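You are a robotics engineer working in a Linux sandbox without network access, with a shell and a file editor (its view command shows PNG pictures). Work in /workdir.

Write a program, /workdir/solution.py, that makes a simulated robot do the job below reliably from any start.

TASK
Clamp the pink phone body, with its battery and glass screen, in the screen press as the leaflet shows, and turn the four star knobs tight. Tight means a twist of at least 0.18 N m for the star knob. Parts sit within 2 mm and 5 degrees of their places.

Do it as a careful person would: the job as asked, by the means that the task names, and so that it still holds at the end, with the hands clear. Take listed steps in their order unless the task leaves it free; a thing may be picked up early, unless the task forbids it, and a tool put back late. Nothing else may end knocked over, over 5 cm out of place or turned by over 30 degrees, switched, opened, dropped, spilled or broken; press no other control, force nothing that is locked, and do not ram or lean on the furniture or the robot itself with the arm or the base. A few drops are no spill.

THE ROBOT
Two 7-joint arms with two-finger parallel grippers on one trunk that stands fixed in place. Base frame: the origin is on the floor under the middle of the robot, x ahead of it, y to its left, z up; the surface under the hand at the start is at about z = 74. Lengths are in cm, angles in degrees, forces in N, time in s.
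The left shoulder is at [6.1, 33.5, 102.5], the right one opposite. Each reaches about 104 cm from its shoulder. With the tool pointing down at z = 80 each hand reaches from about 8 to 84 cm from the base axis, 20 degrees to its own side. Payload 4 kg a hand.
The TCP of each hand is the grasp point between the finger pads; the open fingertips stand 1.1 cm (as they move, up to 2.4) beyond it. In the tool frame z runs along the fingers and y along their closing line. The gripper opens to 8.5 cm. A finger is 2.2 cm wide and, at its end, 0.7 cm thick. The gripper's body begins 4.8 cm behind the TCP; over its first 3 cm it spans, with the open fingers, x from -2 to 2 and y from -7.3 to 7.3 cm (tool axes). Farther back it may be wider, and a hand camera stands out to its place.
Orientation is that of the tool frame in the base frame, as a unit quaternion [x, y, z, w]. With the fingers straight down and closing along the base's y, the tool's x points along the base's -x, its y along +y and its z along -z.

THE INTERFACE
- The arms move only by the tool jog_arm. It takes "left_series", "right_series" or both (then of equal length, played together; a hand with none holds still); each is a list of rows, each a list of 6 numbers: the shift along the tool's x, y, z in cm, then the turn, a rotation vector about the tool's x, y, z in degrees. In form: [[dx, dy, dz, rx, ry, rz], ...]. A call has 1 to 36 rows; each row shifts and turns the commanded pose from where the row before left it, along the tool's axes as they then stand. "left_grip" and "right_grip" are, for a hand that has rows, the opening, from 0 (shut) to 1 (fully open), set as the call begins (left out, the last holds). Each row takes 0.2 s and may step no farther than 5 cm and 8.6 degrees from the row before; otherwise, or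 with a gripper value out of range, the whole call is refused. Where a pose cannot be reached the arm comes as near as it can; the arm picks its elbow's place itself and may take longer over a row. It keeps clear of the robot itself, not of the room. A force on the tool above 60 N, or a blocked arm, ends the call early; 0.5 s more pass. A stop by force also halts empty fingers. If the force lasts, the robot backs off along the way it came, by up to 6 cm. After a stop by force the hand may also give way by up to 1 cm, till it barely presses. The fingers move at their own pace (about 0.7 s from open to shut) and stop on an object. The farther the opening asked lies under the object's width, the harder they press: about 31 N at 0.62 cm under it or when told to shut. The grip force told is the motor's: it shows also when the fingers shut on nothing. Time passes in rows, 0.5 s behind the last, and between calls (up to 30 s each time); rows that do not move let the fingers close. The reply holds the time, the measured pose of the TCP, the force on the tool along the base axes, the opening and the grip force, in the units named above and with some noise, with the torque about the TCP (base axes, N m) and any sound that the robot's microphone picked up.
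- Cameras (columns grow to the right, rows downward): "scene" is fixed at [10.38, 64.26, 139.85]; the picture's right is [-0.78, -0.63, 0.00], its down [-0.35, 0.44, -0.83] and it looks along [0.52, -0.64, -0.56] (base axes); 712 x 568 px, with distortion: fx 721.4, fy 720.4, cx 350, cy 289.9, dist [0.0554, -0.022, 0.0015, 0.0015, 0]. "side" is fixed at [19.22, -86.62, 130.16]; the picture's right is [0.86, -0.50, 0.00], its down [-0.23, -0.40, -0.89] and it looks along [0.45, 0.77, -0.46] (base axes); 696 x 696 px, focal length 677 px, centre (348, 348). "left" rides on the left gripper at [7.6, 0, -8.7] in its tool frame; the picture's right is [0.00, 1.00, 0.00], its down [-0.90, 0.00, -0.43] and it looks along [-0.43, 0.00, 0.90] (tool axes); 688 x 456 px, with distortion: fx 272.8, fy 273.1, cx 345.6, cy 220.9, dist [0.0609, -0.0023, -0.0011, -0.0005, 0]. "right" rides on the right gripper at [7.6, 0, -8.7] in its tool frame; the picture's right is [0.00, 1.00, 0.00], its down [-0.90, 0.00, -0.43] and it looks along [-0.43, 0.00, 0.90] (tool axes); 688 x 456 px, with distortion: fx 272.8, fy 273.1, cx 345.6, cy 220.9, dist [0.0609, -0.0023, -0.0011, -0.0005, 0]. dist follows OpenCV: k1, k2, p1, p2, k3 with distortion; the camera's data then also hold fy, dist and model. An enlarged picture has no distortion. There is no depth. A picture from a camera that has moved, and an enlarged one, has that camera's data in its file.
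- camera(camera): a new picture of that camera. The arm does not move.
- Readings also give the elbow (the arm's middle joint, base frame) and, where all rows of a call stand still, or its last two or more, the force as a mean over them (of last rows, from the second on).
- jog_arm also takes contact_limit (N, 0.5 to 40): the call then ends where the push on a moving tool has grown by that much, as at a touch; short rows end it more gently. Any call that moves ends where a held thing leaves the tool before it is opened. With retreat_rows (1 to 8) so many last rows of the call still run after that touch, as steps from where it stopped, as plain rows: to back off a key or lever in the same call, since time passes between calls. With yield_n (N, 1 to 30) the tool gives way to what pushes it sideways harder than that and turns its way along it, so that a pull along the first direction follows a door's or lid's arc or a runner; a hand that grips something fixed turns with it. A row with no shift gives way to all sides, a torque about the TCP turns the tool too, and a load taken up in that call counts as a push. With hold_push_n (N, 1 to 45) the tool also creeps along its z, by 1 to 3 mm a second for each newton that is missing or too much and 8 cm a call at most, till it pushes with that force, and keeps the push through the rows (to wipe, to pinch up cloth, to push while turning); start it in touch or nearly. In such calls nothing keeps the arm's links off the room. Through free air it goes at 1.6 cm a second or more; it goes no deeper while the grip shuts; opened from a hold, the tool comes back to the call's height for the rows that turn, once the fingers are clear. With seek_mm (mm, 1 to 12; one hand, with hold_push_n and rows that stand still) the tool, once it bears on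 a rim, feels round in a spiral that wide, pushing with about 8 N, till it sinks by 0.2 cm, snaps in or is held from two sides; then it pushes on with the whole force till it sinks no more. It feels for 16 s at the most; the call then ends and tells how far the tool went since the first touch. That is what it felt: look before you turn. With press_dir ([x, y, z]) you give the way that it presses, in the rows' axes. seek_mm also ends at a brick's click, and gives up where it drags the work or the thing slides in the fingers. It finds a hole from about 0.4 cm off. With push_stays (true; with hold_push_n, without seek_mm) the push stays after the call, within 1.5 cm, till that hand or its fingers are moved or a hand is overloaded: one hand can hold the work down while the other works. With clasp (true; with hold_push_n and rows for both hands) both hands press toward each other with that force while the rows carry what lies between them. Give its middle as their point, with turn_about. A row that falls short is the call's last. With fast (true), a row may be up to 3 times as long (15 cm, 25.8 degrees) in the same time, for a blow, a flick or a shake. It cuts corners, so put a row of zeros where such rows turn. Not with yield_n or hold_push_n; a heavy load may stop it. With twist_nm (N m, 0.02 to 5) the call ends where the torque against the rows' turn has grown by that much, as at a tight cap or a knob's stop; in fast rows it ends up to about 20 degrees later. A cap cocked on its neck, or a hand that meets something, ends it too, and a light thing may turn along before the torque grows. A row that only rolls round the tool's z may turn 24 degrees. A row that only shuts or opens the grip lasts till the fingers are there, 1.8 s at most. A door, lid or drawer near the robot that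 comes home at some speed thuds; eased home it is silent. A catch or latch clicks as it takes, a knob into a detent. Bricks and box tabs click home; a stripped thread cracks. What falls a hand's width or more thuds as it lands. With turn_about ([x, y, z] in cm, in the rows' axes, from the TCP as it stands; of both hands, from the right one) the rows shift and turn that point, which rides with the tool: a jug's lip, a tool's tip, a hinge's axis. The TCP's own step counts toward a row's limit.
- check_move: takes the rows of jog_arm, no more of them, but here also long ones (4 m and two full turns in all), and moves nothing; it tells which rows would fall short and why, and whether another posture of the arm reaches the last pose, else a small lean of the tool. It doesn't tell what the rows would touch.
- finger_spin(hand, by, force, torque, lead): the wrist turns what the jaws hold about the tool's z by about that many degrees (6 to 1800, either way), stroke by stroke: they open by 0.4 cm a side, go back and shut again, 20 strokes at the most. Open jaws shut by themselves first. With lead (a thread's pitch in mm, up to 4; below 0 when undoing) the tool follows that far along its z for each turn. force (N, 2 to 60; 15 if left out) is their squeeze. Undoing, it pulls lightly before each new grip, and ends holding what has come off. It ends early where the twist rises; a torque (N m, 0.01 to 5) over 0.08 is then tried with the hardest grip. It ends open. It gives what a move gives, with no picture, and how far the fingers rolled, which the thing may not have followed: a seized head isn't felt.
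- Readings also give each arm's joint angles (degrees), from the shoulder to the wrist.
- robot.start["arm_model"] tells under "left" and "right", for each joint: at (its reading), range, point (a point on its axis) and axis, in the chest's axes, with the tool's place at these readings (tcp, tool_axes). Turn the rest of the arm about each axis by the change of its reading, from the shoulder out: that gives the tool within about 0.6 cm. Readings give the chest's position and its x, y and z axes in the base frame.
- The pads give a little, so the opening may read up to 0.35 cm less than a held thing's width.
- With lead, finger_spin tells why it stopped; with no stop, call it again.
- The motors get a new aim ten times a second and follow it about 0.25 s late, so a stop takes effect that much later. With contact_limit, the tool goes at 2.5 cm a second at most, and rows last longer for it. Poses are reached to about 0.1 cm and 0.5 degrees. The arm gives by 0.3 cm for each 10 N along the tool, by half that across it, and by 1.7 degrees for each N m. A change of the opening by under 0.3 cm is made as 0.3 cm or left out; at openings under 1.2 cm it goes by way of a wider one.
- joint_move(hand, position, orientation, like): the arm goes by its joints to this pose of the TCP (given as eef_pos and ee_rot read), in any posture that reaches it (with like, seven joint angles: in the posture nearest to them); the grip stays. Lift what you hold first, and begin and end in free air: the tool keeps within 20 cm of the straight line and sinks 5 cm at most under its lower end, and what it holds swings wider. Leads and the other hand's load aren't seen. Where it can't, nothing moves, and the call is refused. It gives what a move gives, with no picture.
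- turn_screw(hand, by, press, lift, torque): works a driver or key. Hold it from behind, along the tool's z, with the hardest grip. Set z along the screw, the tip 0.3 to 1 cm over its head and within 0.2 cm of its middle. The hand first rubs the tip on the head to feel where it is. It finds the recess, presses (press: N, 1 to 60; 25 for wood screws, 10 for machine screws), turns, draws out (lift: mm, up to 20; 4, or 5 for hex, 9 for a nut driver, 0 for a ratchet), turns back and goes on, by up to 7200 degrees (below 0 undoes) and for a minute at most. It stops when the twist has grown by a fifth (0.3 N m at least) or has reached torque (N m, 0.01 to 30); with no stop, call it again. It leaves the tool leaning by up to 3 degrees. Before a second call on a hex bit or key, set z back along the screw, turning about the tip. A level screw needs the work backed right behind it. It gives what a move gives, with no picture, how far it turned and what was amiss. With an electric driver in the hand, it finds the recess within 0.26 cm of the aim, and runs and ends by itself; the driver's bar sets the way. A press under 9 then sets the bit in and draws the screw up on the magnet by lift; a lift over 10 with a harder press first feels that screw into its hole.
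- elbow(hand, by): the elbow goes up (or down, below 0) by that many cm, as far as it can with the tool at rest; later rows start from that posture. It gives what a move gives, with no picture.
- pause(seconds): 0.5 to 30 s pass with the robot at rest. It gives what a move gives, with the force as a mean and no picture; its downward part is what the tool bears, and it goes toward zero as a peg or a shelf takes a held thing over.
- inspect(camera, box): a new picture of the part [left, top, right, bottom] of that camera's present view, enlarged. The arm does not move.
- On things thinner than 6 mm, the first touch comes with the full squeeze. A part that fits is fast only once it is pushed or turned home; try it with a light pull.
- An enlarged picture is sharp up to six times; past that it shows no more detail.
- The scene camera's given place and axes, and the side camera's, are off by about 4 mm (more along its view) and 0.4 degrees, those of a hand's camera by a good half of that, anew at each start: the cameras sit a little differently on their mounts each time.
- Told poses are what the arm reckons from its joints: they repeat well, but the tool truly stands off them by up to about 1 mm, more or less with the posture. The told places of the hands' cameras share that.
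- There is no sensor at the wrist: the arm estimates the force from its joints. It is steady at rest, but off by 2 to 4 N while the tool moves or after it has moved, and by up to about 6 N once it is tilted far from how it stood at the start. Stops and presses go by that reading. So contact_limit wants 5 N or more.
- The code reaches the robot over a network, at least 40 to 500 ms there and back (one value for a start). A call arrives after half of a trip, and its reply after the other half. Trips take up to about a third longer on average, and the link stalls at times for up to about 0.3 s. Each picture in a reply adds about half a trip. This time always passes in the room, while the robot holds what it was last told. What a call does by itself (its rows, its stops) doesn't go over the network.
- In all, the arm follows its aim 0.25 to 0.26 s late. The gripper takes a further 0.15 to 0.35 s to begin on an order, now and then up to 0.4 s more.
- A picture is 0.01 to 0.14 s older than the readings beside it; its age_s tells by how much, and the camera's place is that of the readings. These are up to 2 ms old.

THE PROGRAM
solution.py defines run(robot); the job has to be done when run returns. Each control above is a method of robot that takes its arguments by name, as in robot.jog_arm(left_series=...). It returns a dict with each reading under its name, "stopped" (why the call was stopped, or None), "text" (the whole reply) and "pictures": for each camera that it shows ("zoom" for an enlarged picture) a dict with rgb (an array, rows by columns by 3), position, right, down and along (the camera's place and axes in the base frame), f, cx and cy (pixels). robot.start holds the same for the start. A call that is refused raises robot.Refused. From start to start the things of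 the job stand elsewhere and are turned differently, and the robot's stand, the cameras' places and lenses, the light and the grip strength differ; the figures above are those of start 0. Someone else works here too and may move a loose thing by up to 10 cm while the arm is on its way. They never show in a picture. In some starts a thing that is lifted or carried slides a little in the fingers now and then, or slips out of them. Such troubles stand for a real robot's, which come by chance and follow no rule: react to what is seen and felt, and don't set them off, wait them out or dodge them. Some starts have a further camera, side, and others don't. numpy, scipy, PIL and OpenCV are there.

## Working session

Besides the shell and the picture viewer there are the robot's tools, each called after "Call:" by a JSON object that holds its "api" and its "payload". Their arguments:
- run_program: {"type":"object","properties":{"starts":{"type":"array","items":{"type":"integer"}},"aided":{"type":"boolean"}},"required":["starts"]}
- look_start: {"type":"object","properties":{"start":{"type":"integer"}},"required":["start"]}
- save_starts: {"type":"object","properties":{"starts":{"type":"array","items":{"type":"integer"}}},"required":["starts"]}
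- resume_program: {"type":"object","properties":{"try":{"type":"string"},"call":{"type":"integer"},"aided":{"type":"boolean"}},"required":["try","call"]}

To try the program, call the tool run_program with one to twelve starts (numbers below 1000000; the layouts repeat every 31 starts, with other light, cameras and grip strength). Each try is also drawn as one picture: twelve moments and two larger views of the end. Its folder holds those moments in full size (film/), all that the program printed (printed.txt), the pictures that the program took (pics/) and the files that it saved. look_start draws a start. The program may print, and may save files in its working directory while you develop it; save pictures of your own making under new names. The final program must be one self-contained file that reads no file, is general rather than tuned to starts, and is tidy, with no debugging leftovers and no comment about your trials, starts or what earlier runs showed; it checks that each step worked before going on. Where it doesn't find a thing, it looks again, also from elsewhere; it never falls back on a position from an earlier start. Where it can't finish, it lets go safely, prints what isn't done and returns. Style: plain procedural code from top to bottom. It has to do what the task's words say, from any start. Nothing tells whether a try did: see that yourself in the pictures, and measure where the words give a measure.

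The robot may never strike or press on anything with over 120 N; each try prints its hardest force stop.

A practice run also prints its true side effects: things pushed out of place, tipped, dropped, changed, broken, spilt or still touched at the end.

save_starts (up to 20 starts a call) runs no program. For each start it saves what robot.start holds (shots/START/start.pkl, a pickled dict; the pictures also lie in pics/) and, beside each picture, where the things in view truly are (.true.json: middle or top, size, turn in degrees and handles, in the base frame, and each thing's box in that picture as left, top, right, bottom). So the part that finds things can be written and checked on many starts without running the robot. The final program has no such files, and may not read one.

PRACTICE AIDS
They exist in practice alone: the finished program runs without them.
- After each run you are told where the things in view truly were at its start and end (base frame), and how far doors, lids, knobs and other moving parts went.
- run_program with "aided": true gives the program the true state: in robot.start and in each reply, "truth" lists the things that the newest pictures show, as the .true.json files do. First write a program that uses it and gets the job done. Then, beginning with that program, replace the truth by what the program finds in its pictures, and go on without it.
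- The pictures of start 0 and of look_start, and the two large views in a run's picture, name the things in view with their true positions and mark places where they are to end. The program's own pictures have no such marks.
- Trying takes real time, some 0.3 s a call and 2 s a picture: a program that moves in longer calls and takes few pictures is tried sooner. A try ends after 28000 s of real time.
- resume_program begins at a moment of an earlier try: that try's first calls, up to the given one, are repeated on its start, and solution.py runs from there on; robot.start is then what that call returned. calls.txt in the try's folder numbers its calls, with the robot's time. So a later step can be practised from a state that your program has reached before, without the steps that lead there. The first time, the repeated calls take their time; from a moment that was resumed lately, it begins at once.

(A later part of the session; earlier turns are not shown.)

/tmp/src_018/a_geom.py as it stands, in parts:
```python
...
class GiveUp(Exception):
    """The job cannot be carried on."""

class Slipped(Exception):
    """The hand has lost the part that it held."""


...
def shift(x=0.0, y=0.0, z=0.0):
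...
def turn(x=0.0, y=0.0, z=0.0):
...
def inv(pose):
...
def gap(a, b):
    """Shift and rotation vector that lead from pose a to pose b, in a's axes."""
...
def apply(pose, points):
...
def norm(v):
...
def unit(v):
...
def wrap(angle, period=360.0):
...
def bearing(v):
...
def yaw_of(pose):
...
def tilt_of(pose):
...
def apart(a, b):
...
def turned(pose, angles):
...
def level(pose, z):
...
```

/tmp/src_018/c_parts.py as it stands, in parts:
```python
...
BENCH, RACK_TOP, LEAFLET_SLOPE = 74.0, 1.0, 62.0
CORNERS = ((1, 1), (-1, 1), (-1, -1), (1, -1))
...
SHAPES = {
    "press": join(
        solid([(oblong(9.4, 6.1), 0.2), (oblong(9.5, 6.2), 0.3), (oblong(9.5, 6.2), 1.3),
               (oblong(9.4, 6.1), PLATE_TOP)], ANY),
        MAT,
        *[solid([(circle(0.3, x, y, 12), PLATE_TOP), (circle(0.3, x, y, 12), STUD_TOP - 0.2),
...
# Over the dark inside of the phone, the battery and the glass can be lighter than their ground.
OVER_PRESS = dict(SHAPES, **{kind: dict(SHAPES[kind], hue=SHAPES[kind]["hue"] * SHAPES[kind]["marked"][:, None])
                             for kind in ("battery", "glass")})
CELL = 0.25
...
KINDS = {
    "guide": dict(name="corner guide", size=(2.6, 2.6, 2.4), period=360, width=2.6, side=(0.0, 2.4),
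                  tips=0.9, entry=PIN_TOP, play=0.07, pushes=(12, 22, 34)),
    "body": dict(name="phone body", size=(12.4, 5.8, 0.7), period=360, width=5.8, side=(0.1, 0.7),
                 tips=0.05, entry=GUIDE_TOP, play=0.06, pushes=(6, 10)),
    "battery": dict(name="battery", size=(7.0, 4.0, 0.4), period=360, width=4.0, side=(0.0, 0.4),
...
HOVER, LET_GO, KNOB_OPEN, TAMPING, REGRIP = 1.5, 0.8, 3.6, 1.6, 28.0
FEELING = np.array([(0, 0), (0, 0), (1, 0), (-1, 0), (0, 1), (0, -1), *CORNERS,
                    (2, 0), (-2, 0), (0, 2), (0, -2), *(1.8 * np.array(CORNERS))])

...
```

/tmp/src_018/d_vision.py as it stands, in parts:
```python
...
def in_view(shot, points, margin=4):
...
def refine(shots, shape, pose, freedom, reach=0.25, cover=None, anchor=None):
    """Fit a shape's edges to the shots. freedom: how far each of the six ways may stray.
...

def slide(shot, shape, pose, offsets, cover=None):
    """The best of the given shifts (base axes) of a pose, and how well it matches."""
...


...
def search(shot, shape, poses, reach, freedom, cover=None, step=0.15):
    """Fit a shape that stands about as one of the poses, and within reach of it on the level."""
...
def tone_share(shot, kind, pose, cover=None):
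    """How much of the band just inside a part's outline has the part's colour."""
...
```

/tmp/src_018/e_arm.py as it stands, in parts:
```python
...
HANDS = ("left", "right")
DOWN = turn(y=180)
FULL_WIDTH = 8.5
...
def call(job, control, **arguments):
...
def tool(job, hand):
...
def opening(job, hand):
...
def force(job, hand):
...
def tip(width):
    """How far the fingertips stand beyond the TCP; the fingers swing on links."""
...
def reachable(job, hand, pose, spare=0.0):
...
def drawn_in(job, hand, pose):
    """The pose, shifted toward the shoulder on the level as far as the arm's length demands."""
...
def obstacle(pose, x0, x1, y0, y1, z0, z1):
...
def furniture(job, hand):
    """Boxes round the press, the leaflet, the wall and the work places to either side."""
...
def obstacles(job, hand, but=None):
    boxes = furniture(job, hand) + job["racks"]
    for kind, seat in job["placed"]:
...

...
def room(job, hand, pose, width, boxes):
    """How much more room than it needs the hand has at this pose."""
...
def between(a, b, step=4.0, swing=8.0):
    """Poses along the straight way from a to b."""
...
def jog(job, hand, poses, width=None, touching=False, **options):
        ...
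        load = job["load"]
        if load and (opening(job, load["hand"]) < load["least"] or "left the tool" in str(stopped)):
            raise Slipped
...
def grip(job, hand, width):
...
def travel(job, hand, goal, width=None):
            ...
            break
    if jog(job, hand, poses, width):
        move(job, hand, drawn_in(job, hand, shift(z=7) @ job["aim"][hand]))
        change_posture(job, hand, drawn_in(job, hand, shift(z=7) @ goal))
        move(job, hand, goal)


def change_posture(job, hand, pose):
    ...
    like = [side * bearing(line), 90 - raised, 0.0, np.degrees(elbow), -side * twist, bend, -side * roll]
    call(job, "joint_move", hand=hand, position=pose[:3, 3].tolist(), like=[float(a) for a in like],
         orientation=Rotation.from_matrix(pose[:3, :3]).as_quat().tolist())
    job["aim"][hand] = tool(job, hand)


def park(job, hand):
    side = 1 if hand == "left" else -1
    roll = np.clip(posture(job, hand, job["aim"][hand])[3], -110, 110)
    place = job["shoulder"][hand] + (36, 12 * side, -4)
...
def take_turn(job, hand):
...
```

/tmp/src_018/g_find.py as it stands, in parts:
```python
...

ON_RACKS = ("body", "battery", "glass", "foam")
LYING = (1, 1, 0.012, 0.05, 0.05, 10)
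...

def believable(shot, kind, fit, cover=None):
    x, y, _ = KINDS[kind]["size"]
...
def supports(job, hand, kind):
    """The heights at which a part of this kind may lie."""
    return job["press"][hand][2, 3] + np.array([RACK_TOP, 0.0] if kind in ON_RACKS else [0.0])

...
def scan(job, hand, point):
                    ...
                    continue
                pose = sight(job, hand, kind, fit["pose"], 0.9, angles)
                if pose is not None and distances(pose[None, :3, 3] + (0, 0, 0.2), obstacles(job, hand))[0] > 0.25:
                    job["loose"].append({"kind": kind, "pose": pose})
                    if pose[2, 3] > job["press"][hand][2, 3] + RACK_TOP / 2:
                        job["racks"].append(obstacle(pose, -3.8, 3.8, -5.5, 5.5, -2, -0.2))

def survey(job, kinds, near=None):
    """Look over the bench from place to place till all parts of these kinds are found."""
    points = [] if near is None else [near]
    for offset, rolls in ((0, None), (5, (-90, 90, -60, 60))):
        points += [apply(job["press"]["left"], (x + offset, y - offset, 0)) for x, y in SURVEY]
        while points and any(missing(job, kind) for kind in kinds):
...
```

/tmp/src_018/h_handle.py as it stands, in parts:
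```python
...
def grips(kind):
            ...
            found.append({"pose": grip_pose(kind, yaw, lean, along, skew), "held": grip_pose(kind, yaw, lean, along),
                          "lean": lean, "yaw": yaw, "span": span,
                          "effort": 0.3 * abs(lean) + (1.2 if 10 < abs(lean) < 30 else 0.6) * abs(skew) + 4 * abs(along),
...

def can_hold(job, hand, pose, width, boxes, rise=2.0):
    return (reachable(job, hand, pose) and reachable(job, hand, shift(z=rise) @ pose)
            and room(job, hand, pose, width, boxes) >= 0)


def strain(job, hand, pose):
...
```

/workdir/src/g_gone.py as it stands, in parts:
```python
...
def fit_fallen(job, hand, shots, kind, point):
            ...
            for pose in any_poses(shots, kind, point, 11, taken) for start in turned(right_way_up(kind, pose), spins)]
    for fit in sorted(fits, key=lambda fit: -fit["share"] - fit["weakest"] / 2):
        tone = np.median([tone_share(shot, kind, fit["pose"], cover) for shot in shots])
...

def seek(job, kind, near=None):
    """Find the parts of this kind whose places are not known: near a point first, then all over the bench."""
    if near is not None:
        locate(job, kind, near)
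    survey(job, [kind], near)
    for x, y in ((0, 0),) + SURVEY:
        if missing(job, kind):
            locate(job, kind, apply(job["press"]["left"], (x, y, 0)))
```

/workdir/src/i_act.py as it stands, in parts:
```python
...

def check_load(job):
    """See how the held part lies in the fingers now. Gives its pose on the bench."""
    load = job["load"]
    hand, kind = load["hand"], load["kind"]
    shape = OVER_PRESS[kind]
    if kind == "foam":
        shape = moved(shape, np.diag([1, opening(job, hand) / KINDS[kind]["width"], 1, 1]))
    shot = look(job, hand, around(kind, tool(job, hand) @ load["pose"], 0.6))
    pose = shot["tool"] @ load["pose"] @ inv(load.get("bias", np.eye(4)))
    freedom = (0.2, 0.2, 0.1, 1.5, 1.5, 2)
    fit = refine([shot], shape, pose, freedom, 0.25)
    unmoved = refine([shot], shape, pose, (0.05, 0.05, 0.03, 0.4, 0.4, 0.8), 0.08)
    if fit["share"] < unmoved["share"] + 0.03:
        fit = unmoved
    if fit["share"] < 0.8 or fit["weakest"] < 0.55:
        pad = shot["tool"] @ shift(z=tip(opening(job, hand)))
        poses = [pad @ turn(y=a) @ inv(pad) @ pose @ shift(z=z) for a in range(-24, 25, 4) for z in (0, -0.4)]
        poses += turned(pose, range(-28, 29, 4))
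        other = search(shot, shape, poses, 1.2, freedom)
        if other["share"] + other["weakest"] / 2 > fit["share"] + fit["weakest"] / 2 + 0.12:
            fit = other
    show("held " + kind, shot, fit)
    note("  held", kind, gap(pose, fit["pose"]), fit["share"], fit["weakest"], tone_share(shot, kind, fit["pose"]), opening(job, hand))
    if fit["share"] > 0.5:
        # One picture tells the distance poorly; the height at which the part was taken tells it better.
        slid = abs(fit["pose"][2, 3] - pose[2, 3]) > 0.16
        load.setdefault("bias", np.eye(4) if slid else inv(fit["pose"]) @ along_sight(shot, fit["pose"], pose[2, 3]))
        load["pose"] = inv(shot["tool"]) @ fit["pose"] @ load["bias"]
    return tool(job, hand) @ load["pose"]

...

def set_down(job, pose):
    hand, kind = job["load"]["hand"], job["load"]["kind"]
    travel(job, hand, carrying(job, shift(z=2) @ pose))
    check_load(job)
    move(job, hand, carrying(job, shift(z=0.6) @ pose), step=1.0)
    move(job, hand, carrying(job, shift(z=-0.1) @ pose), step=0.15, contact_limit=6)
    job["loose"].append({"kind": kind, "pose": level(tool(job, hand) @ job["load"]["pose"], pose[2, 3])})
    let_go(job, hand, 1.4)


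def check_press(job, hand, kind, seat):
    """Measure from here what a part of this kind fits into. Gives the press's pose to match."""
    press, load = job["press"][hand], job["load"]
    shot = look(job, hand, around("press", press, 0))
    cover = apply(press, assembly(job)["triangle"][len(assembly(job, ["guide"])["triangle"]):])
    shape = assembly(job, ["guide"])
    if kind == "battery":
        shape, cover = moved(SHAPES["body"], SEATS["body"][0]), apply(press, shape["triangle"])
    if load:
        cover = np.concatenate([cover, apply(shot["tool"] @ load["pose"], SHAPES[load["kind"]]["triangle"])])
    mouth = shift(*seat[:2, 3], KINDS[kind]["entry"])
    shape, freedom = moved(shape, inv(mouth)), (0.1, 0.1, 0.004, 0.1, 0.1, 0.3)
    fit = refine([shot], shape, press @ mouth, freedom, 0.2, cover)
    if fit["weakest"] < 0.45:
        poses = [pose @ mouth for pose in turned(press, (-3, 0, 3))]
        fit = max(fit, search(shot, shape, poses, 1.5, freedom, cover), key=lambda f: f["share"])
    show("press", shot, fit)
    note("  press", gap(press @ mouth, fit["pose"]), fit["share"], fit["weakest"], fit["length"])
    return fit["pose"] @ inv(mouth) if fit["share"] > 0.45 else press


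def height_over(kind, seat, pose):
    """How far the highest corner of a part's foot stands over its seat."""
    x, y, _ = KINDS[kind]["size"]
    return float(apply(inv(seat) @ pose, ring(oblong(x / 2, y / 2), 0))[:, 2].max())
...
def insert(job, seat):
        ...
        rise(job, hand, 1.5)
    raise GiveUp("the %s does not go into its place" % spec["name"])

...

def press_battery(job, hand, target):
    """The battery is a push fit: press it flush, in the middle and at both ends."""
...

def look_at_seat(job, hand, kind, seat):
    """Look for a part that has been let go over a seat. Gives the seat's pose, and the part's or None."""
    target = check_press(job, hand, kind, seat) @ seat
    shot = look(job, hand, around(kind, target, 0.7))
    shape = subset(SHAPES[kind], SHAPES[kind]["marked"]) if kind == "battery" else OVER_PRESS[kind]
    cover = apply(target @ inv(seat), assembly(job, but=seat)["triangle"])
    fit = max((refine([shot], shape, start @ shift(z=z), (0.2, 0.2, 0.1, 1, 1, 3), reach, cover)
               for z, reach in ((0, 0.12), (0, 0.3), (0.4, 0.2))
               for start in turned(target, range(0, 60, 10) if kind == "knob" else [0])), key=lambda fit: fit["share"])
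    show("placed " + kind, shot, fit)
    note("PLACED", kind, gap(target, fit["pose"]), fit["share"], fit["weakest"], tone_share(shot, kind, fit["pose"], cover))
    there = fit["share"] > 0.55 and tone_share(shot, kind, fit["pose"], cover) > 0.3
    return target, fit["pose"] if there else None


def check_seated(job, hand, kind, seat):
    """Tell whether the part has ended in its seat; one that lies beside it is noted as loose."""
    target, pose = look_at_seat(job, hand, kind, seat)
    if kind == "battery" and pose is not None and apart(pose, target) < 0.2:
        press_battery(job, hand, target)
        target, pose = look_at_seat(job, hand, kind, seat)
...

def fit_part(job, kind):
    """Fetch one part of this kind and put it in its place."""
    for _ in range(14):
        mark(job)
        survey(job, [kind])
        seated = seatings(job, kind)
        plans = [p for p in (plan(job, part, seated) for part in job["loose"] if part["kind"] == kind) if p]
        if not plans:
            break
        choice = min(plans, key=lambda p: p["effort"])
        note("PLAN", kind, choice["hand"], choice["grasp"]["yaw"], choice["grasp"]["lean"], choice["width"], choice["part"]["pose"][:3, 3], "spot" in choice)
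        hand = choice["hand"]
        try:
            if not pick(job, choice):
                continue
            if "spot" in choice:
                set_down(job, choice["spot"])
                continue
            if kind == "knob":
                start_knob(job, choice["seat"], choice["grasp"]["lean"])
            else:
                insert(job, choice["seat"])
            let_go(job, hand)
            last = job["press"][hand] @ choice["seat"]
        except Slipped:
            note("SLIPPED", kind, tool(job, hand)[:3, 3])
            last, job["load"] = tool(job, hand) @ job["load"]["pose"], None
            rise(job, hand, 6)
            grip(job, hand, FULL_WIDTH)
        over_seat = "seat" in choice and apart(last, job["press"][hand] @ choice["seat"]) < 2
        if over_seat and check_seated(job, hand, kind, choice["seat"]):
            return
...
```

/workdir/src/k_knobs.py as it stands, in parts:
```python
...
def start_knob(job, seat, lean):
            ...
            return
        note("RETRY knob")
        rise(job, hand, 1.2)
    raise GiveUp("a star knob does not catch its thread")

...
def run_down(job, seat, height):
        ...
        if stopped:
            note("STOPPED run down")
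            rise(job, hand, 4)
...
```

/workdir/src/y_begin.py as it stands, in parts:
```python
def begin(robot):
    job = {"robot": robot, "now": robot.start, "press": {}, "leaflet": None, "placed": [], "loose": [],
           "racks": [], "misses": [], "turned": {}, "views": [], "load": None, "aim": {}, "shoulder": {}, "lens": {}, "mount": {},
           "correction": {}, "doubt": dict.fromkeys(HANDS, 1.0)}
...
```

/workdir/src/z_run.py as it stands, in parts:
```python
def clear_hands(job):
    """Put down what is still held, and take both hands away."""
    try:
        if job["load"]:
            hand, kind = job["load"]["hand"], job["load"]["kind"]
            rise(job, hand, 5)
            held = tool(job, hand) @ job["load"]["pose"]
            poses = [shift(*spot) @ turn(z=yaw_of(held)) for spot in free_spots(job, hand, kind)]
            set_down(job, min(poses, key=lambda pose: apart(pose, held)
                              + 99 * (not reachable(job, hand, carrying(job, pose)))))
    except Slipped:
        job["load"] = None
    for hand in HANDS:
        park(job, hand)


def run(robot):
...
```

```bash
cd /workdir && python - <<'E'
import sys
sys.path.insert(0,'dev')
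from ed import *
sub('a_geom.py','''class Slipped(Exception):''','''class Awkward(Exception):
    """The part cannot be put in its place with the grip that it is held in."""


class Slipped(Exception):''')
sub('c_parts.py','''OVER_PRESS = dict(SHAPES, **{kind: dict(SHAPES[kind], hue=SHAPES[kind]["hue"] * SHAPES[kind]["marked"][:, None])
                             for kind in ("battery", "glass")})''','''HUELESS = {kind: dict(shape, hue=shape["hue"] * shape["marked"][:, None]) for kind, shape in SHAPES.items()}
OVER_PRESS = dict(SHAPES, battery=HUELESS["battery"], glass=HUELESS["glass"])''')
sub('c_parts.py','''*CORNERS,
                    (2, 0), (-2, 0), (0, 2), (0, -2), *(1.8 * np.array(CORNERS))])''','''*CORNERS,
                    (2.5, 0), (-2.5, 0), (0, 2.5), (0, -2.5)])''')
# ---- finding
sub('g_find.py','ON_RACKS = ("body", "battery", "glass", "foam")','RAILS = {"body": 2.3, "battery": 2.3, "glass": 3.5, "foam": 3.5}')
sub('g_find.py','kind in ON_RACKS','kind in RAILS')
fn('g_find.py','believable','')
fn('g_find.py','sight','''
def sight(job, hand, kind, pose, angles, least):
    """Look closely for a part that lies level near the pose. Gives its pose if that share of its edges shows."""
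    shot, cover = look(job, hand, around(kind, pose, 1.4)), cover_of(job, hand, pose)
    fit = max((search(shot, SHAPES[kind], turned(along_sight(shot, pose, z), angles), 0.9, LYING, cover)
               for z in supports(job, hand, kind)),
              key=lambda fit: quality(fit) - 0.12 * abs(fit["pose"][2, 3] - pose[2, 3]))
    show("sight " + kind, shot, fit)
    note("  sight", kind, fit["pose"][:3, 3], gap(pose, fit["pose"]), fit["share"], fit["weakest"], fit["length"], tone_share(shot, kind, fit["pose"], cover))
    there = (fit["share"] > least and fit["weakest"] > 0.3 and fit["length"] > sum(KINDS[kind]["size"][:2])
             and tone_share(shot, kind, fit["pose"], cover) > 0.45)
    return level(fit["pose"], fit["pose"][2, 3]) if there else None


def rack_under(kind, pose):
    """Boxes round the rails and ties of the rack on which a part lies."""
    x = RAILS[kind]
    return [obstacle(half, *b) for half in turned(pose, (0, 180))
            for b in ((x - 0.3, x + 0.3, -4.5, 4.5, -2, -0.15), (-x, x, 3.2, 3.9, -2, -0.4))]
''')
sub('g_find.py','sight(job, hand, kind, fit["pose"], 0.9, angles)','sight(job, hand, kind, fit["pose"], angles, 0.55)')
sub('g_find.py','''                    if pose[2, 3] > job["press"][hand][2, 3] + RACK_TOP / 2:
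                        job["racks"].append(obstacle(pose, -3.8, 3.8, -5.5, 5.5, -2, -0.2))''','''                    if kind in RAILS:
                        job["racks"].setdefault(kind, rack_under(kind, level(pose, supports(job, hand, kind)[0])))''')
sub('e_arm.py','furniture(job, hand) + job["racks"]','sum(job["racks"].values(), furniture(job, hand))')
sub('y_begin.py','"racks": []','"racks": {}')
sub('d_vision.py','''def slide(shot''','''def quality(fit):
    return fit["share"] + fit["weakest"] / 2


def slide(shot''')
sub('g_gone.py','key=lambda fit: -fit["share"] - fit["weakest"] / 2','key=quality, reverse=True')
# ---- arms
sub('e_arm.py','''    if jog(job, hand, poses, width):
        move(job, hand, drawn_in(job, hand, shift(z=7) @ job["aim"][hand]))
        change_posture(job, hand, drawn_in(job, hand, shift(z=7) @ goal))
        move(job, hand, goal)
''','''    if jog(job, hand, poses, width):
        note("DETOUR", gap(goal, tool(job, hand)))
        move(job, hand, drawn_in(job, hand, shift(z=7) @ job["aim"][hand]))
        change_posture(job, hand, drawn_in(job, hand, shift(z=7) @ goal))
        move(job, hand, goal, width)
''')
sub('e_arm.py','''    call(job, "joint_move", hand=hand, position=pose[:3, 3].tolist(), like=[float(a) for a in like],
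         orientation=Rotation.from_matrix(pose[:3, :3]).as_quat().tolist())
    job["aim"][hand] = tool(job, hand)
''','''    try:
        call(job, "joint_move", hand=hand, position=pose[:3, 3].tolist(), like=[float(a) for a in like],
             orientation=Rotation.from_matrix(pose[:3, :3]).as_quat().tolist())
        job["aim"][hand] = tool(job, hand)
    except job["robot"].Refused:
        note("REFUSED")
        move(job, hand, pose)
''')
# ---- grips
sub('h_handle.py','''"lean": lean, "yaw": yaw, "span": span,''','''"lean": lean, "yaw": yaw, "span": span, "width": width, "rest": np.eye(4),''')
sub('h_handle.py','''def can_hold(''','''def round_grips(kind, up):
    """Grips from all sides on a tipped guide or knob: pose, width, effort and the tilt that will remain."""
    for yaw in (0, 90, 180, 270, 45, 225) if kind == "guide" else bearing(up) + np.arange(0, 360, 45):
        width, middle = KINDS[kind]["width"], shift(z=1.4)
        if kind == "guide":
            width, middle = (3.65, shift(z=1.2)) if yaw % 90 else (width, shift(0.3 if yaw < 180 else -0.3, 0, 1.2))
        for lean in range(-180, 180, 6):
            left = lean - np.clip(lean, -26, 50)
            for depth in (0.7, 0.35, 0.0):
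                yield (turn(z=yaw) @ middle @ DOWN @ turn(y=lean) @ shift(z=depth - tip(width)), width,
                       1.5 * abs(left) + 0.3 * abs(lean) + 10 * width - 15 * depth, turn(y=-left) @ turn(z=-yaw))


def edge_grips(kind, up):
    """Grips on a flat part that slopes; where its low edge rests on something, the jaws slope less."""
    length, width, height = KINDS[kind]["size"]
    slope, side = abs(bearing(up[:0:-1])), np.copysign(1, up[1])
    for roll in np.linspace(0, slope, int(min(slope / 4, 4)) + 1):
        cos, sin = np.cos(np.radians(roll)), np.sin(np.radians(roll))
        pinch = shift(y=-side * width / 2) @ turn(x=-side * roll) @ shift(y=side * (width * cos - height * sin) / 2)
        for yaw in (0, 180):
            for lean in (0, 8, -8, 18, -18, 30, -30, 45, -45):
                plain = grip_pose(kind, yaw, lean)
                for along in np.linspace(-1, 1, 7) * (length / 2 - 1.4):
                    for lift in (0.0, 0.12):
                        yield (shift(along) @ pinch @ shift(z=lift) @ plain, width * cos + height * sin,
                               roll + 0.4 * abs(lean) + 4 * abs(along) + 40 * lift, turn(x=side * min(roll, 50)))


def odd_grips(part):
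    """The ways to hold a part that lies askew, so as to set it down anew."""
    maker = round_grips if part["kind"] in ("guide", "knob") else edge_grips
    found = []
    for pose, width, effort, rest in maker(part["kind"], part["pose"][2, :3]):
        lean = 180 - tilt_of(part["pose"] @ pose)
        if lean < 55:
            found.append({"pose": pose, "held": pose, "span": width, "width": width, "rest": rest,
                          "effort": effort + 0.01 * lean ** 2, "rough": True})
    return sorted(found, key=lambda grasp: grasp["effort"])


def backed_off(pose, by):
    """The tool's pose drawn back upward, along the faces of its pads."""
    return shift(*(by * unit(np.array([0.0, 0.0, 1.0]) - pose[2, 1] * pose[:3, 1]))) @ pose


def can_hold(''')
fn('h_handle.py','can_hold','''
def can_hold(job, hand, pose, width, boxes, rise=2.0):
    return (reachable(job, hand, pose) and reachable(job, hand, backed_off(pose, rise))
            and room(job, hand, pose, width, boxes) >= 0)
''')
fn('h_handle.py','takings','''
def takings(job, part, ways):
    """Which of the ways to take a loose part are open, by hand and grip: the effort, and how wide to open."""
    found = {}
    for hand in HANDS:
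        boxes, enough = obstacles(job, hand, part), len(found) + 10
        failed = [pose for kind, h, pose in job["misses"] if (kind, h) == (part["kind"], hand)]
        for k, grasp in enumerate(ways):
            pose = part["pose"] @ grasp["pose"]
            if grasp["rough"] and len(found) > enough + 20 * len(failed):
                continue
            for spare, effort in ((1.4, 0), (0.7, 15)):
                width = min(grasp["span"] + spare + 0.3, FULL_WIDTH)
                on_the_way = [(pose, grasp["width"] + 0.3), (backed_off(pose, 1.5), width), (backed_off(pose, 3), width)]
                if can_hold(job, hand, pose, width, boxes) and not (
                        part.get("askew") and any(room(job, hand, *stage, boxes) < 0 for stage in on_the_way)):
                    effort += 20 * sum(norm(gap(miss, grasp["pose"]) / (2, 2, 2, 16, 16, 16)) < 1 for miss in failed)
                    found[hand, k] = effort + grasp["effort"] + strain(job, hand, pose), grasp["span"] + spare
                    break
    return found
''')
fn('h_handle.py','plan','''
def detour(job, part, taken, seated):
    """A spot where the part can be set down in one grip, and taken to its seat in another."""
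    kind, ways = part["kind"], grips(part["kind"])
    firsts = sorted(taken, key=lambda way: taken[way][0])[:4]
    seconds = sorted(seated, key=lambda way: seated[way][0])[:6]
    boxes, choices = obstacles(job, firsts[0][0], part), []
    for spot in free_spots(job, firsts[0][0], kind, part):
        for pose in turned(shift(*spot), range(0, 360, 30)):
            first, second = ([(efforts[hand, k][0] + strain(job, hand, pose @ ways[k]["held"]), (hand, k))
                              for hand, k in best if reachable(job, hand, pose @ ways[k]["held"], 1.5)]
                             for efforts, best in ((taken, firsts), (seated, seconds)))
            if first and second:
                carry = 0.1 * (apart(pose, part["pose"]) + apart(pose, job["press"]["left"]))
                choices.append((min(first)[0] + min(second)[0] + carry, min(first)[1], min(second)[1], pose))
    for effort, first, second, pose in sorted(choices, key=lambda choice: choice[0]):
        if all(can_hold(job, hand, pose @ ways[k]["held"], KINDS[kind]["width"] + 2, boxes)
               for hand, k in (first, second)):
            return [{"effort": effort + REGRIP, "way": first, "spot": pose}]
    return []


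def plan(job, part, seated):
    """The easiest way on for a part: straight to a seat, or to where it can be taken anew.

    What lies askew may be in the way of the others, and so comes first.
    """
    ways = odd_grips(part) if part.get("askew") else grips(part["kind"])
    taken = takings(job, part, ways)
    if part.get("askew"):
        plans = [{"effort": taken[way][0] - 999, "way": way} for way in taken]
    else:
        plans = [{"effort": taken[way][0] + seated[way][0], "way": way, "seat": seated[way][1]}
                 for way in taken if way in seated]
        if taken and seated and not any(p["effort"] < REGRIP for p in plans):
            plans += detour(job, part, taken, seated)
    if not plans:
        return None
    best = min(plans, key=lambda p: p["effort"])
    hand, k = best["way"]
    return dict(best, part=part, hand=hand, grasp=ways[k], width=taken[hand, k][1])
''')
# ---- acting
fn('i_act.py','check_load','''
def check_load(job):
    """See how the held part lies in the fingers now. Gives its pose on the bench."""
    load = job["load"]
    hand, kind = load["hand"], load["kind"]
    squeeze = np.diag([1, opening(job, hand) / load["grasp"]["width"] if kind == "foam" else 1, 1, 1])
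    shape = moved(OVER_PRESS[kind], squeeze)
    shot = look(job, hand, around(kind, tool(job, hand) @ load["pose"], 0.6))
    pose = shot["tool"] @ load["pose"] @ inv(load.get("bias", np.eye(4)))
    freedom = (0.2, 0.2, 0.1, 1.5, 1.5, 2)
    fit = refine([shot], moved(HUELESS[kind], squeeze), pose, (0.05, 0.05, 0.03, 0.4, 0.4, 0.8), 0.08)
    shifted = refine([shot], shape, pose, freedom, 0.25)
    if shifted["share"] > fit["share"] + 0.05:
        fit = shifted
    if fit["share"] < 0.8 or fit["weakest"] < 0.55:
        pad = shot["tool"] @ shift(z=tip(opening(job, hand)))
        poses = [pad @ turn(y=a) @ inv(pad) @ pose @ shift(z=z) for a in range(-24, 25, 4) for z in (0, -0.4)]
        other = search(shot, shape, poses + turned(pose, range(-28, 29, 4)), 1.2, freedom)
        if quality(other) > quality(fit) + 0.12:
            fit = other
    show("held " + kind, shot, fit)
    note("  held", kind, gap(pose, fit["pose"]), fit["share"], fit["weakest"], tone_share(shot, kind, fit["pose"]), opening(job, hand))
    if fit["share"] > 0.5:
        # One picture tells the distance poorly; the height at which the part was taken tells it better.
        slid = abs(fit["pose"][2, 3] - pose[2, 3]) > 0.16
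        load.setdefault("bias", np.eye(4) if slid else inv(fit["pose"]) @ along_sight(shot, fit["pose"], pose[2, 3]))
        load["pose"] = inv(shot["tool"]) @ fit["pose"] @ load["bias"]
    return tool(job, hand) @ load["pose"]
''')
fn('i_act.py','pick','''
def check_part(job, hand, part):
    """Look whether a loose part still lies where it was seen. Gives its pose if so."""
    kind, pose = part["kind"], part["pose"]
    if not part.get("askew"):
        return sight(job, hand, kind, pose, (-8, 0, 8), 0.5 if part.get("measured") else 0.72)
    shot = look(job, hand, around(kind, pose, 0.8))
    fit = refine([shot], OVER_PRESS[kind], pose, (0.05, 0.05, 0.03, 0.3, 0.3, 0.5), 0.3, cover_of(job, hand, pose))
    show("askew " + kind, shot, fit)
    note("  askew", kind, gap(pose, fit["pose"]), fit["share"])
    return fit["pose"] if fit["share"] > 0.4 else None


def pick(job, choice):
    """Take the part as planned. Gives False if it has to be looked for and planned anew."""
    hand, part, grasp = choice["hand"], choice["part"], choice["grasp"]
    kind, goal, boxes = part["kind"], part["pose"] @ grasp["pose"], obstacles(job, hand, part)
    height = min(np.ptp(around(kind, part["pose"], 0)[:, 2]), 2.4)
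    over = [drawn_in(job, hand, backed_off(goal, height + more)) for more in (3.5, 5, 7, 9)]
    take_turn(job, hand)
    travel(job, hand, max(over, key=lambda pose: min(room(job, hand, pose, FULL_WIDTH, boxes), 0.3)), FULL_WIDTH)
    pose = check_part(job, hand, part)
    if pose is None:
        return False
    goal = pose @ grasp["pose"]
    jog(job, hand, [job["aim"][hand]] * 3 + between(job["aim"][hand], backed_off(goal, height + 1.0), 1.0),
        choice["width"])
    settle(job, hand, backed_off(goal, height + 0.3), (0.3, 0))
    move(job, hand, goal, step=0.3, contact_limit=8)
    note("BLOCKED", gap(goal, tool(job, hand)), force(job, hand)) if tool(job, hand)[2, 3] > goal[2, 3] + 0.3 else 0
    if tool(job, hand)[2, 3] < goal[2, 3] + 0.3:
        move(job, hand, goal)
        grip(job, hand, grasp["width"] - (0.45 if kind == "foam" else 0.9))
        note("  gripped", opening(job, hand), job["now"][hand + "_finger_force"], gap(goal, tool(job, hand)))
        if grasp["width"] - 0.55 < opening(job, hand) < max(grasp["span"], KINDS[kind]["width"]) + 0.35:
            job["load"] = {"hand": hand, "kind": kind, "grasp": grasp,
                           "pose": inv(tool(job, hand)) @ goal @ inv(grasp["held"])}
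            if not move(job, hand, drawn_in(job, hand, shift(z=2) @ goal), step=0.5, contact_limit=14):
                return True
            job["load"] = None
        grip(job, hand, choice["width"])
    note("MISSED", kind)
    job["misses"].append((kind, hand, grasp["pose"]))
    move(job, hand, drawn_in(job, hand, backed_off(goal, 6)), step=1.5)
    return False
''')
sub('e_arm.py','load["least"]','load["grasp"]["width"] - 0.65')
fn('i_act.py','set_down','''
def set_down(job, pose):
    hand, kind = job["load"]["hand"], job["load"]["kind"]
    travel(job, hand, carrying(job, shift(z=2.5) @ pose))
    check_load(job)
    move(job, hand, carrying(job, shift(z=1.5) @ pose), step=1.0)
    move(job, hand, carrying(job, shift(z=-0.1) @ pose), step=0.2, contact_limit=6)
    held = tool(job, hand) @ job["load"]["pose"]
    let_go(job, hand, 1.4)
    if tilt_of(held) < 10:
        job["loose"].append({"kind": kind, "pose": level(held, job["press"][hand][2, 3])})
    else:
        seek(job, kind, held[:3, 3])


def put_aside(job):
    """Set the held part down on a free spot, as upright as the grip allows."""
    load = job["load"]
    hand, kind = load["hand"], load["kind"]
    rest = load["grasp"]["rest"]
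    rest = shift(z=-apply(rest, wire_of(kind)["triangle"])[..., 2].min()) @ rest @ shift(z=-KINDS[kind]["size"][2] / 2)
    poses = [pose @ rest for spot in free_spots(job, hand, kind) for pose in turned(shift(*spot), range(0, 360, 20))]
    poses = [pose for pose in poses if reachable(job, hand, carrying(job, pose), 1.5)]
    poses.sort(key=lambda pose: apart(pose, job["press"][hand] @ shift(y=-14))
               + norm(gap(job["aim"][hand], carrying(job, pose)) * (0.5, 0.5, 0.5, 0.1, 0.1, 0.1)))
    boxes = obstacles(job, hand)
    for lift in (0.0, 0.3, 0.6, 1.0, 1.5):
        for pose in poses[:150]:
            if can_hold(job, hand, carrying(job, shift(z=lift) @ pose), opening(job, hand) + 1.4, boxes):
                note("ASIDE", kind, pose[:3, 3], round(tilt_of(pose)), lift)
                set_down(job, shift(z=lift) @ pose)
                return
    raise GiveUp("there is no room to set the %s down" % KINDS[kind]["name"])
''')
sub('i_act.py','''    show("press", shot, fit)
    note("  press", gap(press @ mouth, fit["pose"]), fit["share"], fit["weakest"], fit["length"])
    return fit["pose"] @ inv(mouth) if fit["share"] > 0.45 else press
''','''    if fit["share"] < 0.35:
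        shot, poses = look(job, hand), [pose @ mouth for pose in turned(press, range(-30, 31, 3))]
        fit = search(shot, shape, poses, 10, freedom, cover, 0.3)
    show("press", shot, fit)
    note("  press", gap(press @ mouth, fit["pose"]), fit["share"], fit["weakest"], fit["length"])
    found = fit["pose"] @ inv(mouth) if fit["share"] > 0.45 else press
    if apart(found, press) > 0.4 or abs(gap(press, found)[5]) > 1.5:
        note("PRESS MOVED", gap(press, found))
        job["press"] = {h: pose @ level(inv(press) @ found, 0) for h, pose in job["press"].items()}
    return found
''')
fn('i_act.py','line_up','''
def check_grip(job, seat):
    """Where the part has slid in the fingers, make sure that it can still be brought to its seat."""
    load = job["load"]
    hand, kind = load["hand"], load["kind"]
    slid = gap(inv(load["grasp"]["held"]), load["pose"])
    if norm(slid[:3]) > 0.3 or norm(slid[3:5]) > 3.5:
        note("SLID", kind, slid)
        pose = carrying(job, job["press"][hand] @ seat @ shift(z=0.45))
        if kind == "knob" or not can_hold(job, hand, pose, opening(job, hand) + LET_GO, obstacles(job, hand)):
            raise Awkward


def line_up(job, seat, offset):
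    """Bring the held part just over the mouth of its seat. Gives the seat's pose on the bench."""
    hand, kind = job["load"]["hand"], job["load"]["kind"]
    depth = KINDS[kind]["entry"] - seat[2, 3]
    for _ in range(4):
        check_grip(job, seat)
        travel(job, hand, drawn_in(job, hand, carrying(job, job["press"][hand] @ seat @ shift(z=depth + HOVER))))
        held = check_load(job)
        target = check_press(job, hand, kind, seat) @ shift(*offset) @ seat
        off = gap(target @ shift(z=depth + HOVER), held)
        if norm(off[:3]) < 0.8 and norm(off[3:]) < 3:
            break
    settle(job, hand, carrying(job, target @ shift(z=depth + 0.2)))
    note("  hover", gap(target, tool(job, hand) @ job["load"]["pose"]), force(job, hand))
    if apart(target, tool(job, hand) @ job["load"]["pose"]) > 0.35:
        raise Awkward
    return target
''')
sub('i_act.py','''    raise GiveUp("the %s does not go into its place" % spec["name"])''','''    raise Awkward''')
sub('k_knobs.py','''    raise GiveUp("a star knob does not catch its thread")''','''    raise Awkward''')
sub('k_knobs.py','"RETRY knob"','"RETRY", "knob"')
sub('k_knobs.py','"STOPPED run down"','"STOPPED", "run down"')
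fn('i_act.py','press_battery','''
def press_home(job, hand, kind, target):
    """Press a part that fits tightly down into its seat, in the middle and toward both ends."""
    top = KINDS[kind]["size"][2]
    points = {"guide": [(0.8, 0.8)], "body": [(4.2, 0), (-5.4, 0)]}.get(kind, [(0, 0), (-1.6, 0), (1.6, 0)])
    for newtons in (15, 25, 36) if kind in ("battery", "guide") else (6,):
        if max([tamp(job, hand, apply(target, (x, y, top)), newtons) for x, y in points][-2:]) < 0.07:
            break
    rise(job, hand, 6, 6.0)
''')
fn('i_act.py','look_at_seat','''
def look_at_seat(job, hand, kind, seat):
    """Look for a part that has been let go over a seat. Gives the seat's pose, and the part's or None."""
    target = check_press(job, hand, kind, seat) @ seat
    shot = look(job, hand, around(kind, target, 0.7))
    shape = subset(SHAPES[kind], SHAPES[kind]["marked"]) if kind == "battery" else OVER_PRESS[kind]
    cover = apply(target @ inv(seat), assembly(job, but=seat)["triangle"])
    fit = max((refine([shot], shape, start @ shift(z=z), (0.2, 0.2, 0.1, 1, 1, 3), reach, cover)
               for z, reach in ((0, 0.12), (0, 0.3), (0.4, 0.2))
               for start in turned(target, range(0, 60, 10) if kind == "knob" else [0])), key=lambda fit: fit["share"])
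    show("placed " + kind, shot, fit)
    note("PLACED", kind, gap(target, fit["pose"]), fit["share"], fit["weakest"], tone_share(shot, kind, fit["pose"], cover))
    there = fit["share"] > 0.55 and tone_share(shot, kind, fit["pose"], cover) > 0.3
    return target, fit["pose"] if there else None


def in_seat(kind, target, pose, height):
    return (pose is not None and apart(pose, target) < 0.25 and height_over(kind, target, pose) < height
            and (kind == "knob" or abs(wrap(yaw_of(pose) - yaw_of(target), KINDS[kind]["period"])) < 5))
''')
fn('i_act.py','check_seated','''
def check_seated(job, choice, last):
    """Tell whether a part, last held at that place, has ended in its seat; else find where it lies."""
    hand, kind, seat = choice["hand"], choice["part"]["kind"], choice["seat"]
    target, pose = job["press"][hand] @ seat, None
    proud = {"battery": 0.55, "guide": 0.7, "knob": 0.9}.get(kind, 0.4)
    if apart(last, target) < 2:
        target, pose = look_at_seat(job, hand, kind, seat)
    if not in_seat(kind, target, pose, proud):
        note("UNSEATED", kind)
        part = seek(job, kind, last[:3, 3])
        if part is None or not in_seat(kind, target, part["pose"], proud):
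            return False
        forget(job, part)
        take_turn(job, hand)
        travel(job, hand, drawn_in(job, hand, shift(z=6) @ target @ choice["grasp"]["held"]))
        pose = part["pose"]
    if kind == "battery" or kind != "knob" and height_over(kind, target, pose) > 0.22:
        note("PRESSING", kind) if kind != "battery" else 0
        press_home(job, hand, kind, target)
        target, pose = look_at_seat(job, hand, kind, seat)
        if not in_seat(kind, target, pose, 0.25):
            part = seek(job, kind, target[:3, 3])
            if part is None or not in_seat(kind, target, part["pose"], 0.3):
                return False
            forget(job, part)
    job["placed"].append((kind, seat))
    return True


def choose(job, kind):
    """The next thing to do with a part of this kind; parts that seem out of reach get a closer look."""
    for _ in range(3):
        seek(job, kind)
        seated, parts = seatings(job, kind), [part for part in job["loose"] if part["kind"] == kind]
        plans = [p for p in (plan(job, part, seated) for part in parts) if p]
        if plans:
            return min(plans, key=lambda p: p["effort"])
        note("NOPLAN", kind)
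        for part in parts:
            if part.get("measured") and not part["askew"]:
                part["askew"] = True
            else:
                forget(job, part)
                locate(job, kind, part["pose"][:3, 3])
        if not parts:
            raise GiveUp("the %s was not found" % KINDS[kind]["name"])
    raise GiveUp("the fingers cannot get at the %s" % KINDS[kind]["name"])
''')
fn('i_act.py','fit_part','''
def fit_part(job, kind):
    """Fetch one part of this kind and put it in its place."""
    for _ in range(16):
        mark(job)
        choice = choose(job, kind)
        hand, part = choice["hand"], choice["part"]
        note("PLAN", kind, hand, gap(DOWN, choice["grasp"]["pose"]), choice["width"], part["pose"][:3, 3], round(tilt_of(part["pose"])), [k for k in ("spot", "seat") if k in choice])
        try:
            taken = pick(job, choice)
            forget(job, part)
            if not taken:
                note("AGAIN", kind)
                seek(job, kind, part["pose"][:3, 3])
                continue
            check_load(job)
            if not deliver(job, choice):
                continue
            last = job["press"][hand] @ choice["seat"]
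        except Slipped:
            note("SLIPPED", kind, tool(job, hand)[:3, 3])
            last, job["load"] = tool(job, hand) @ job["load"]["pose"], None
            forget(job, part)
            grip(job, hand, choice["grasp"]["width"] + LET_GO)
            rise(job, hand, 6)
        if "seat" not in choice:
            seek(job, kind, last[:3, 3])
        elif check_seated(job, choice, last):
            return
    raise GiveUp("the %s could not be put in its place" % KINDS[kind]["name"])
''')
sub('i_act.py','''def fit_part(job, kind):''','''def deliver(job, choice):
    """Take the held part where the plan says and let it go. Tells whether that was in its seat."""
    if "spot" in choice:
        set_down(job, choice["spot"])
        return False
    if "seat" in choice:
        try:
            if job["load"]["kind"] == "knob":
                start_knob(job, choice["seat"], choice["grasp"]["lean"])
            else:
                insert(job, choice["seat"])
            let_go(job, choice["hand"])
            return True
        except Awkward:
            note("AWKWARD")
            job["misses"].append((job["load"]["kind"], choice["hand"], choice["grasp"]["pose"]))
    put_aside(job)
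    return False


def fit_part(job, kind):''')
fn('g_gone.py','seek','''
def seek(job, kind, near=None):
    """Find the missing parts of this kind, near a point first and then all over the bench. Gives the first."""
    known = len(job["loose"])
    if near is not None:
        locate(job, kind, near)
    survey(job, [kind], near)
    for x, y in ((0, 0),) + SURVEY:
        if missing(job, kind):
            locate(job, kind, apply(job["site"], (x, y, 0)))
    return next((part for part in job["loose"][known:] if part["kind"] == kind), None)
''')
sub('g_find.py','points = [] if near is None else [near]','points = [] if near is None else [np.r_[near[:2], BENCH]]')
sub('g_find.py','apply(job["press"]["left"], (x + offset','apply(job["site"], (x + offset')
fn('z_run.py','clear_hands','''
def clear_hands(job):
    """Put down what is still held, and take both hands away."""
    try:
        if job["load"]:
            put_aside(job)
    except GiveUp:
        hand = job["load"]["hand"]
        job["load"] = None
        move(job, hand, shift(z=-12) @ job["aim"][hand], step=0.4, contact_limit=6)
        let_go(job, hand)
    except Slipped:
        job["load"] = None
    for hand in HANDS:
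        park(job, hand)
''')
E
python dev/build.py && python -m pyflakes solution.py 2>/dev/null | head; sed -i "s/job\['racks'\]=.*/job['racks']={p['kind']:rack_under(p['kind'],p['pose']) for p in job['loose'] if p['kind'] in RAILS};job['site']=P0;job['misses']=[]/" dev/p4.py; python dev/p4.py "range(0,22)"
```

```text
0 (60.5, 0) 14 guR0 guR0 guR20 guR-20 boL0 baL0 glL0 foL0 plR0 baR0 baR-30*~6.8 baR0 knR0 knR0 knR0 knL0
1 (65.5, -5) 13 guR0 guR0 guL0 guR0 boL0 baL0 glL0 foL0 plR0 baR0 baR0 knR0 knR0 knR10 knR30* knR10
2 (65.5, 10) 20 guL0 guL0 guR0 guL0 boL0 baL0 glL0 foL0 plR5 baL0 baR40*~6.8 baL0 knR0 knR0* knL0 knR10* knL0 knR-30* knL0
3 (65.5, 0) 14 guR0 guR0 guR0 guR10* guL0 boL0 baL0 glL0 foL0 plR0 baR0 baL0 knR0 knR0 knR0 knR30* knL0
4 (65.5, 5) 18 guL0 guL0 guR0 guR-40* guL0 boL0 baL0 glL0 foL0 plR0 baR0 baL-30*~4.4 baL0 knR0 knR0 knL20* knL0 knR20
5 (60.5, 10) 12 guR0 guL0 guL0 guR0 boL-5 baL0 glL0 foL0 plR0 baL0 baR20 knR0 knL0 knL0 knL10
6 (60.5, 15) 12 guL0 guL0 guL0 guL0 boL0 baL0 glL0 foL0 plL0 baL0 baR-30*~4.4 baR0 knR0 knL0 knL10 knL10
7 (60.5, 10) 12 guL0 guL0 guL0 guR5 boL0 baL0 glL0 foL0 plL0 baR0 baL5 knR0 knR0 knR0 knL20
8 (60.5, -5) 12 guR0 guL0 guR0 guR10 boL0 baL0 glL0 foL0 plR0 baR0 baL10 knL0 knR0 knL0 knR0
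9 (60.5, 10) 13 guL0 guR0 guL0 guL5 boL0 baL0 glL0 foL0 plR0 baL0 baR0 knR0 knR0 knR0 knR0* knL0
10 (70.5, -5) 11 guR0 guR20 guR20* guR0 guL20* guL10 boR0 baR0 glL20 foL20 plR0 baR0 baR5 knR0 knR0 knR20 knR20
11 (65.5, 5) 12 guR0 guL0 guR-5 guL20* guL0 boL0 baL0 glL0 foL0 plL0 baR0 baL0 knR0 knL0 knR0 knL10
12 (60.5, 0) 13 guL0 guR0 guR0 guL0 boR0 baL0 glL0 foL0 plR0 baR0 baR-30*~4.4 baR0 knR0 knL0 knR0 knR10
13 (60.5, 0) 15 guR0 guL0 guL0 guL0 boL0 baL0 glL0 foL0 plR0 baR0 baR0 knL0 knR0 knR0 knR-40* knR0
14 (60.5, 10) 12 guR0 guL0 guR0 guR20* guL0 boL-5 baL0 glL0 foL0 plL0 baR0 baR5 knL0 knR0 knL0 knL10
15 (60.5, 10) 12 guL0 guR0 guL0 guR0 boL0 baL0 glL0 foL0 plR0 baR0 baR20 knR0 knR0 knR0 knL20
16 (65.5, -5) 11 guR0 guL0 guL20 guR20* guR0 boL0 baL0 glL0 foL0 plR0 baL0 baR0 knR0 knR0 knR0 knR10
17 (65.5, -5) 10 guR0 guR0 guR0 guL0 boL0 baL0 glL0 foL0 plR0 baR5 baR0~2.5 knR0 knR0 knR10 knR20
18 (60.5, -5) 12 guR0 guR0 guR0 guR-10 boL0 baL0 glL0 foL0 plR-5 baR0 baR0 knR0 knR0 knR0 knR10
19 (60.5, -5) 12 guR0 guR0 guR0 guR5 boL0 baL0 glL0 foL0 plR0 baR0 baR0 knR0 knR0 knR0 knR0
20 (60.5, 10) 13 guL0 guR0 guL0 guR10 boL0 baL0 glL0 foL0 plL0 baL0 baR0 knR0 knR0 knL10 knR10
21 (65.5, 5) 15 guL0 guL0 guL0 guR0 boL0 baL0 glL0 foL0 plL0 baR0 baR-30*~4.4 baL0 knR0 knR0 knR10* knL0 knR10
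```

```bash
cd /workdir && cat > dev/f1.py <<'E'
from p1 import *
ims=[]
def show(tag,shot,fit):
    k=[i for i,m in enumerate(fit['matches']) if m['shot'] is shot]
    if k: ims.append(draw(fit,k[0]))
import core;core.show=show
job=load_job('018_start6');job['loose']=[p for p in job['loose'] if p['kind']!='battery'];job['racks']={};job['misses']=[]
shots=[load_shot('018_start6',n,job,'left') for n in (209,211,208)]
t=time.time();p=fit_fallen(job,'left',shots,'battery',np.array([56.6,23.5,73.9]));print(time.time()-t)
part={'kind':'battery','pose':p,'askew':True};job['loose'].append(part)
t=time.time();c=plan(job,part,{});print(time.time()-t,c['hand'],gap(DOWN,c['grasp']['pose']),c['width'],c['effort']+999)
job=load_job('013_start5');job['racks']={};job['misses']=[];job['site']=job['press']['left']
ns=[int(l.split()[0]) for l in open('runs/013_start5/calls.txt') if l.split()[-1]=='camera' and int(l.split()[0])>246]
shots=[load_shot('013_start5',n,job) for n in ns]
pt=np.array([60.8,10.7,73.9])
shots=[s for s in shots if in_view(s,pt+np.array([[0,4,4.]]),90)[0]][:3];print(len(shots),[s['pose'][:3,3] for s in shots])
t=time.time();p=fit_fallen(job,'left',shots,'glass',pt);print(time.time()-t)
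part={'kind':'glass','pose':p,'askew':True};job['loose'].append(part)
mont(ims,'view/a.png',3,0.85)
t=time.time();c=plan(job,part,{});print(time.time()-t,c['hand'],gap(DOWN,c['grasp']['pose']),c['width'],c['effort']+999)
E
python dev/f1.py
```

```text
     fallen battery [53.845 25.345 75.018] 19 -40 0.781 0.728 138.277 0.713
5.209055185317993
0.1670534610748291 left [   0.041    0.      -2.642  -28.158   -0.    -177.784] 5.4 8.224134037928138
3 [array([ 58.472,  11.619, 110.288]), array([ 61.003,  32.062, 110.097]), array([ 68.141,  12.736, 110.067])]
     fallen glass [61.999 14.622 77.54 ] 27 94 0.644 0.48 124.505 0.976
5.216329336166382
3.0752675533294678 right [  -4.77     0.      -1.978   -0.      -0.    -180.   ] 7.199999999999999 27.312347261556738
```

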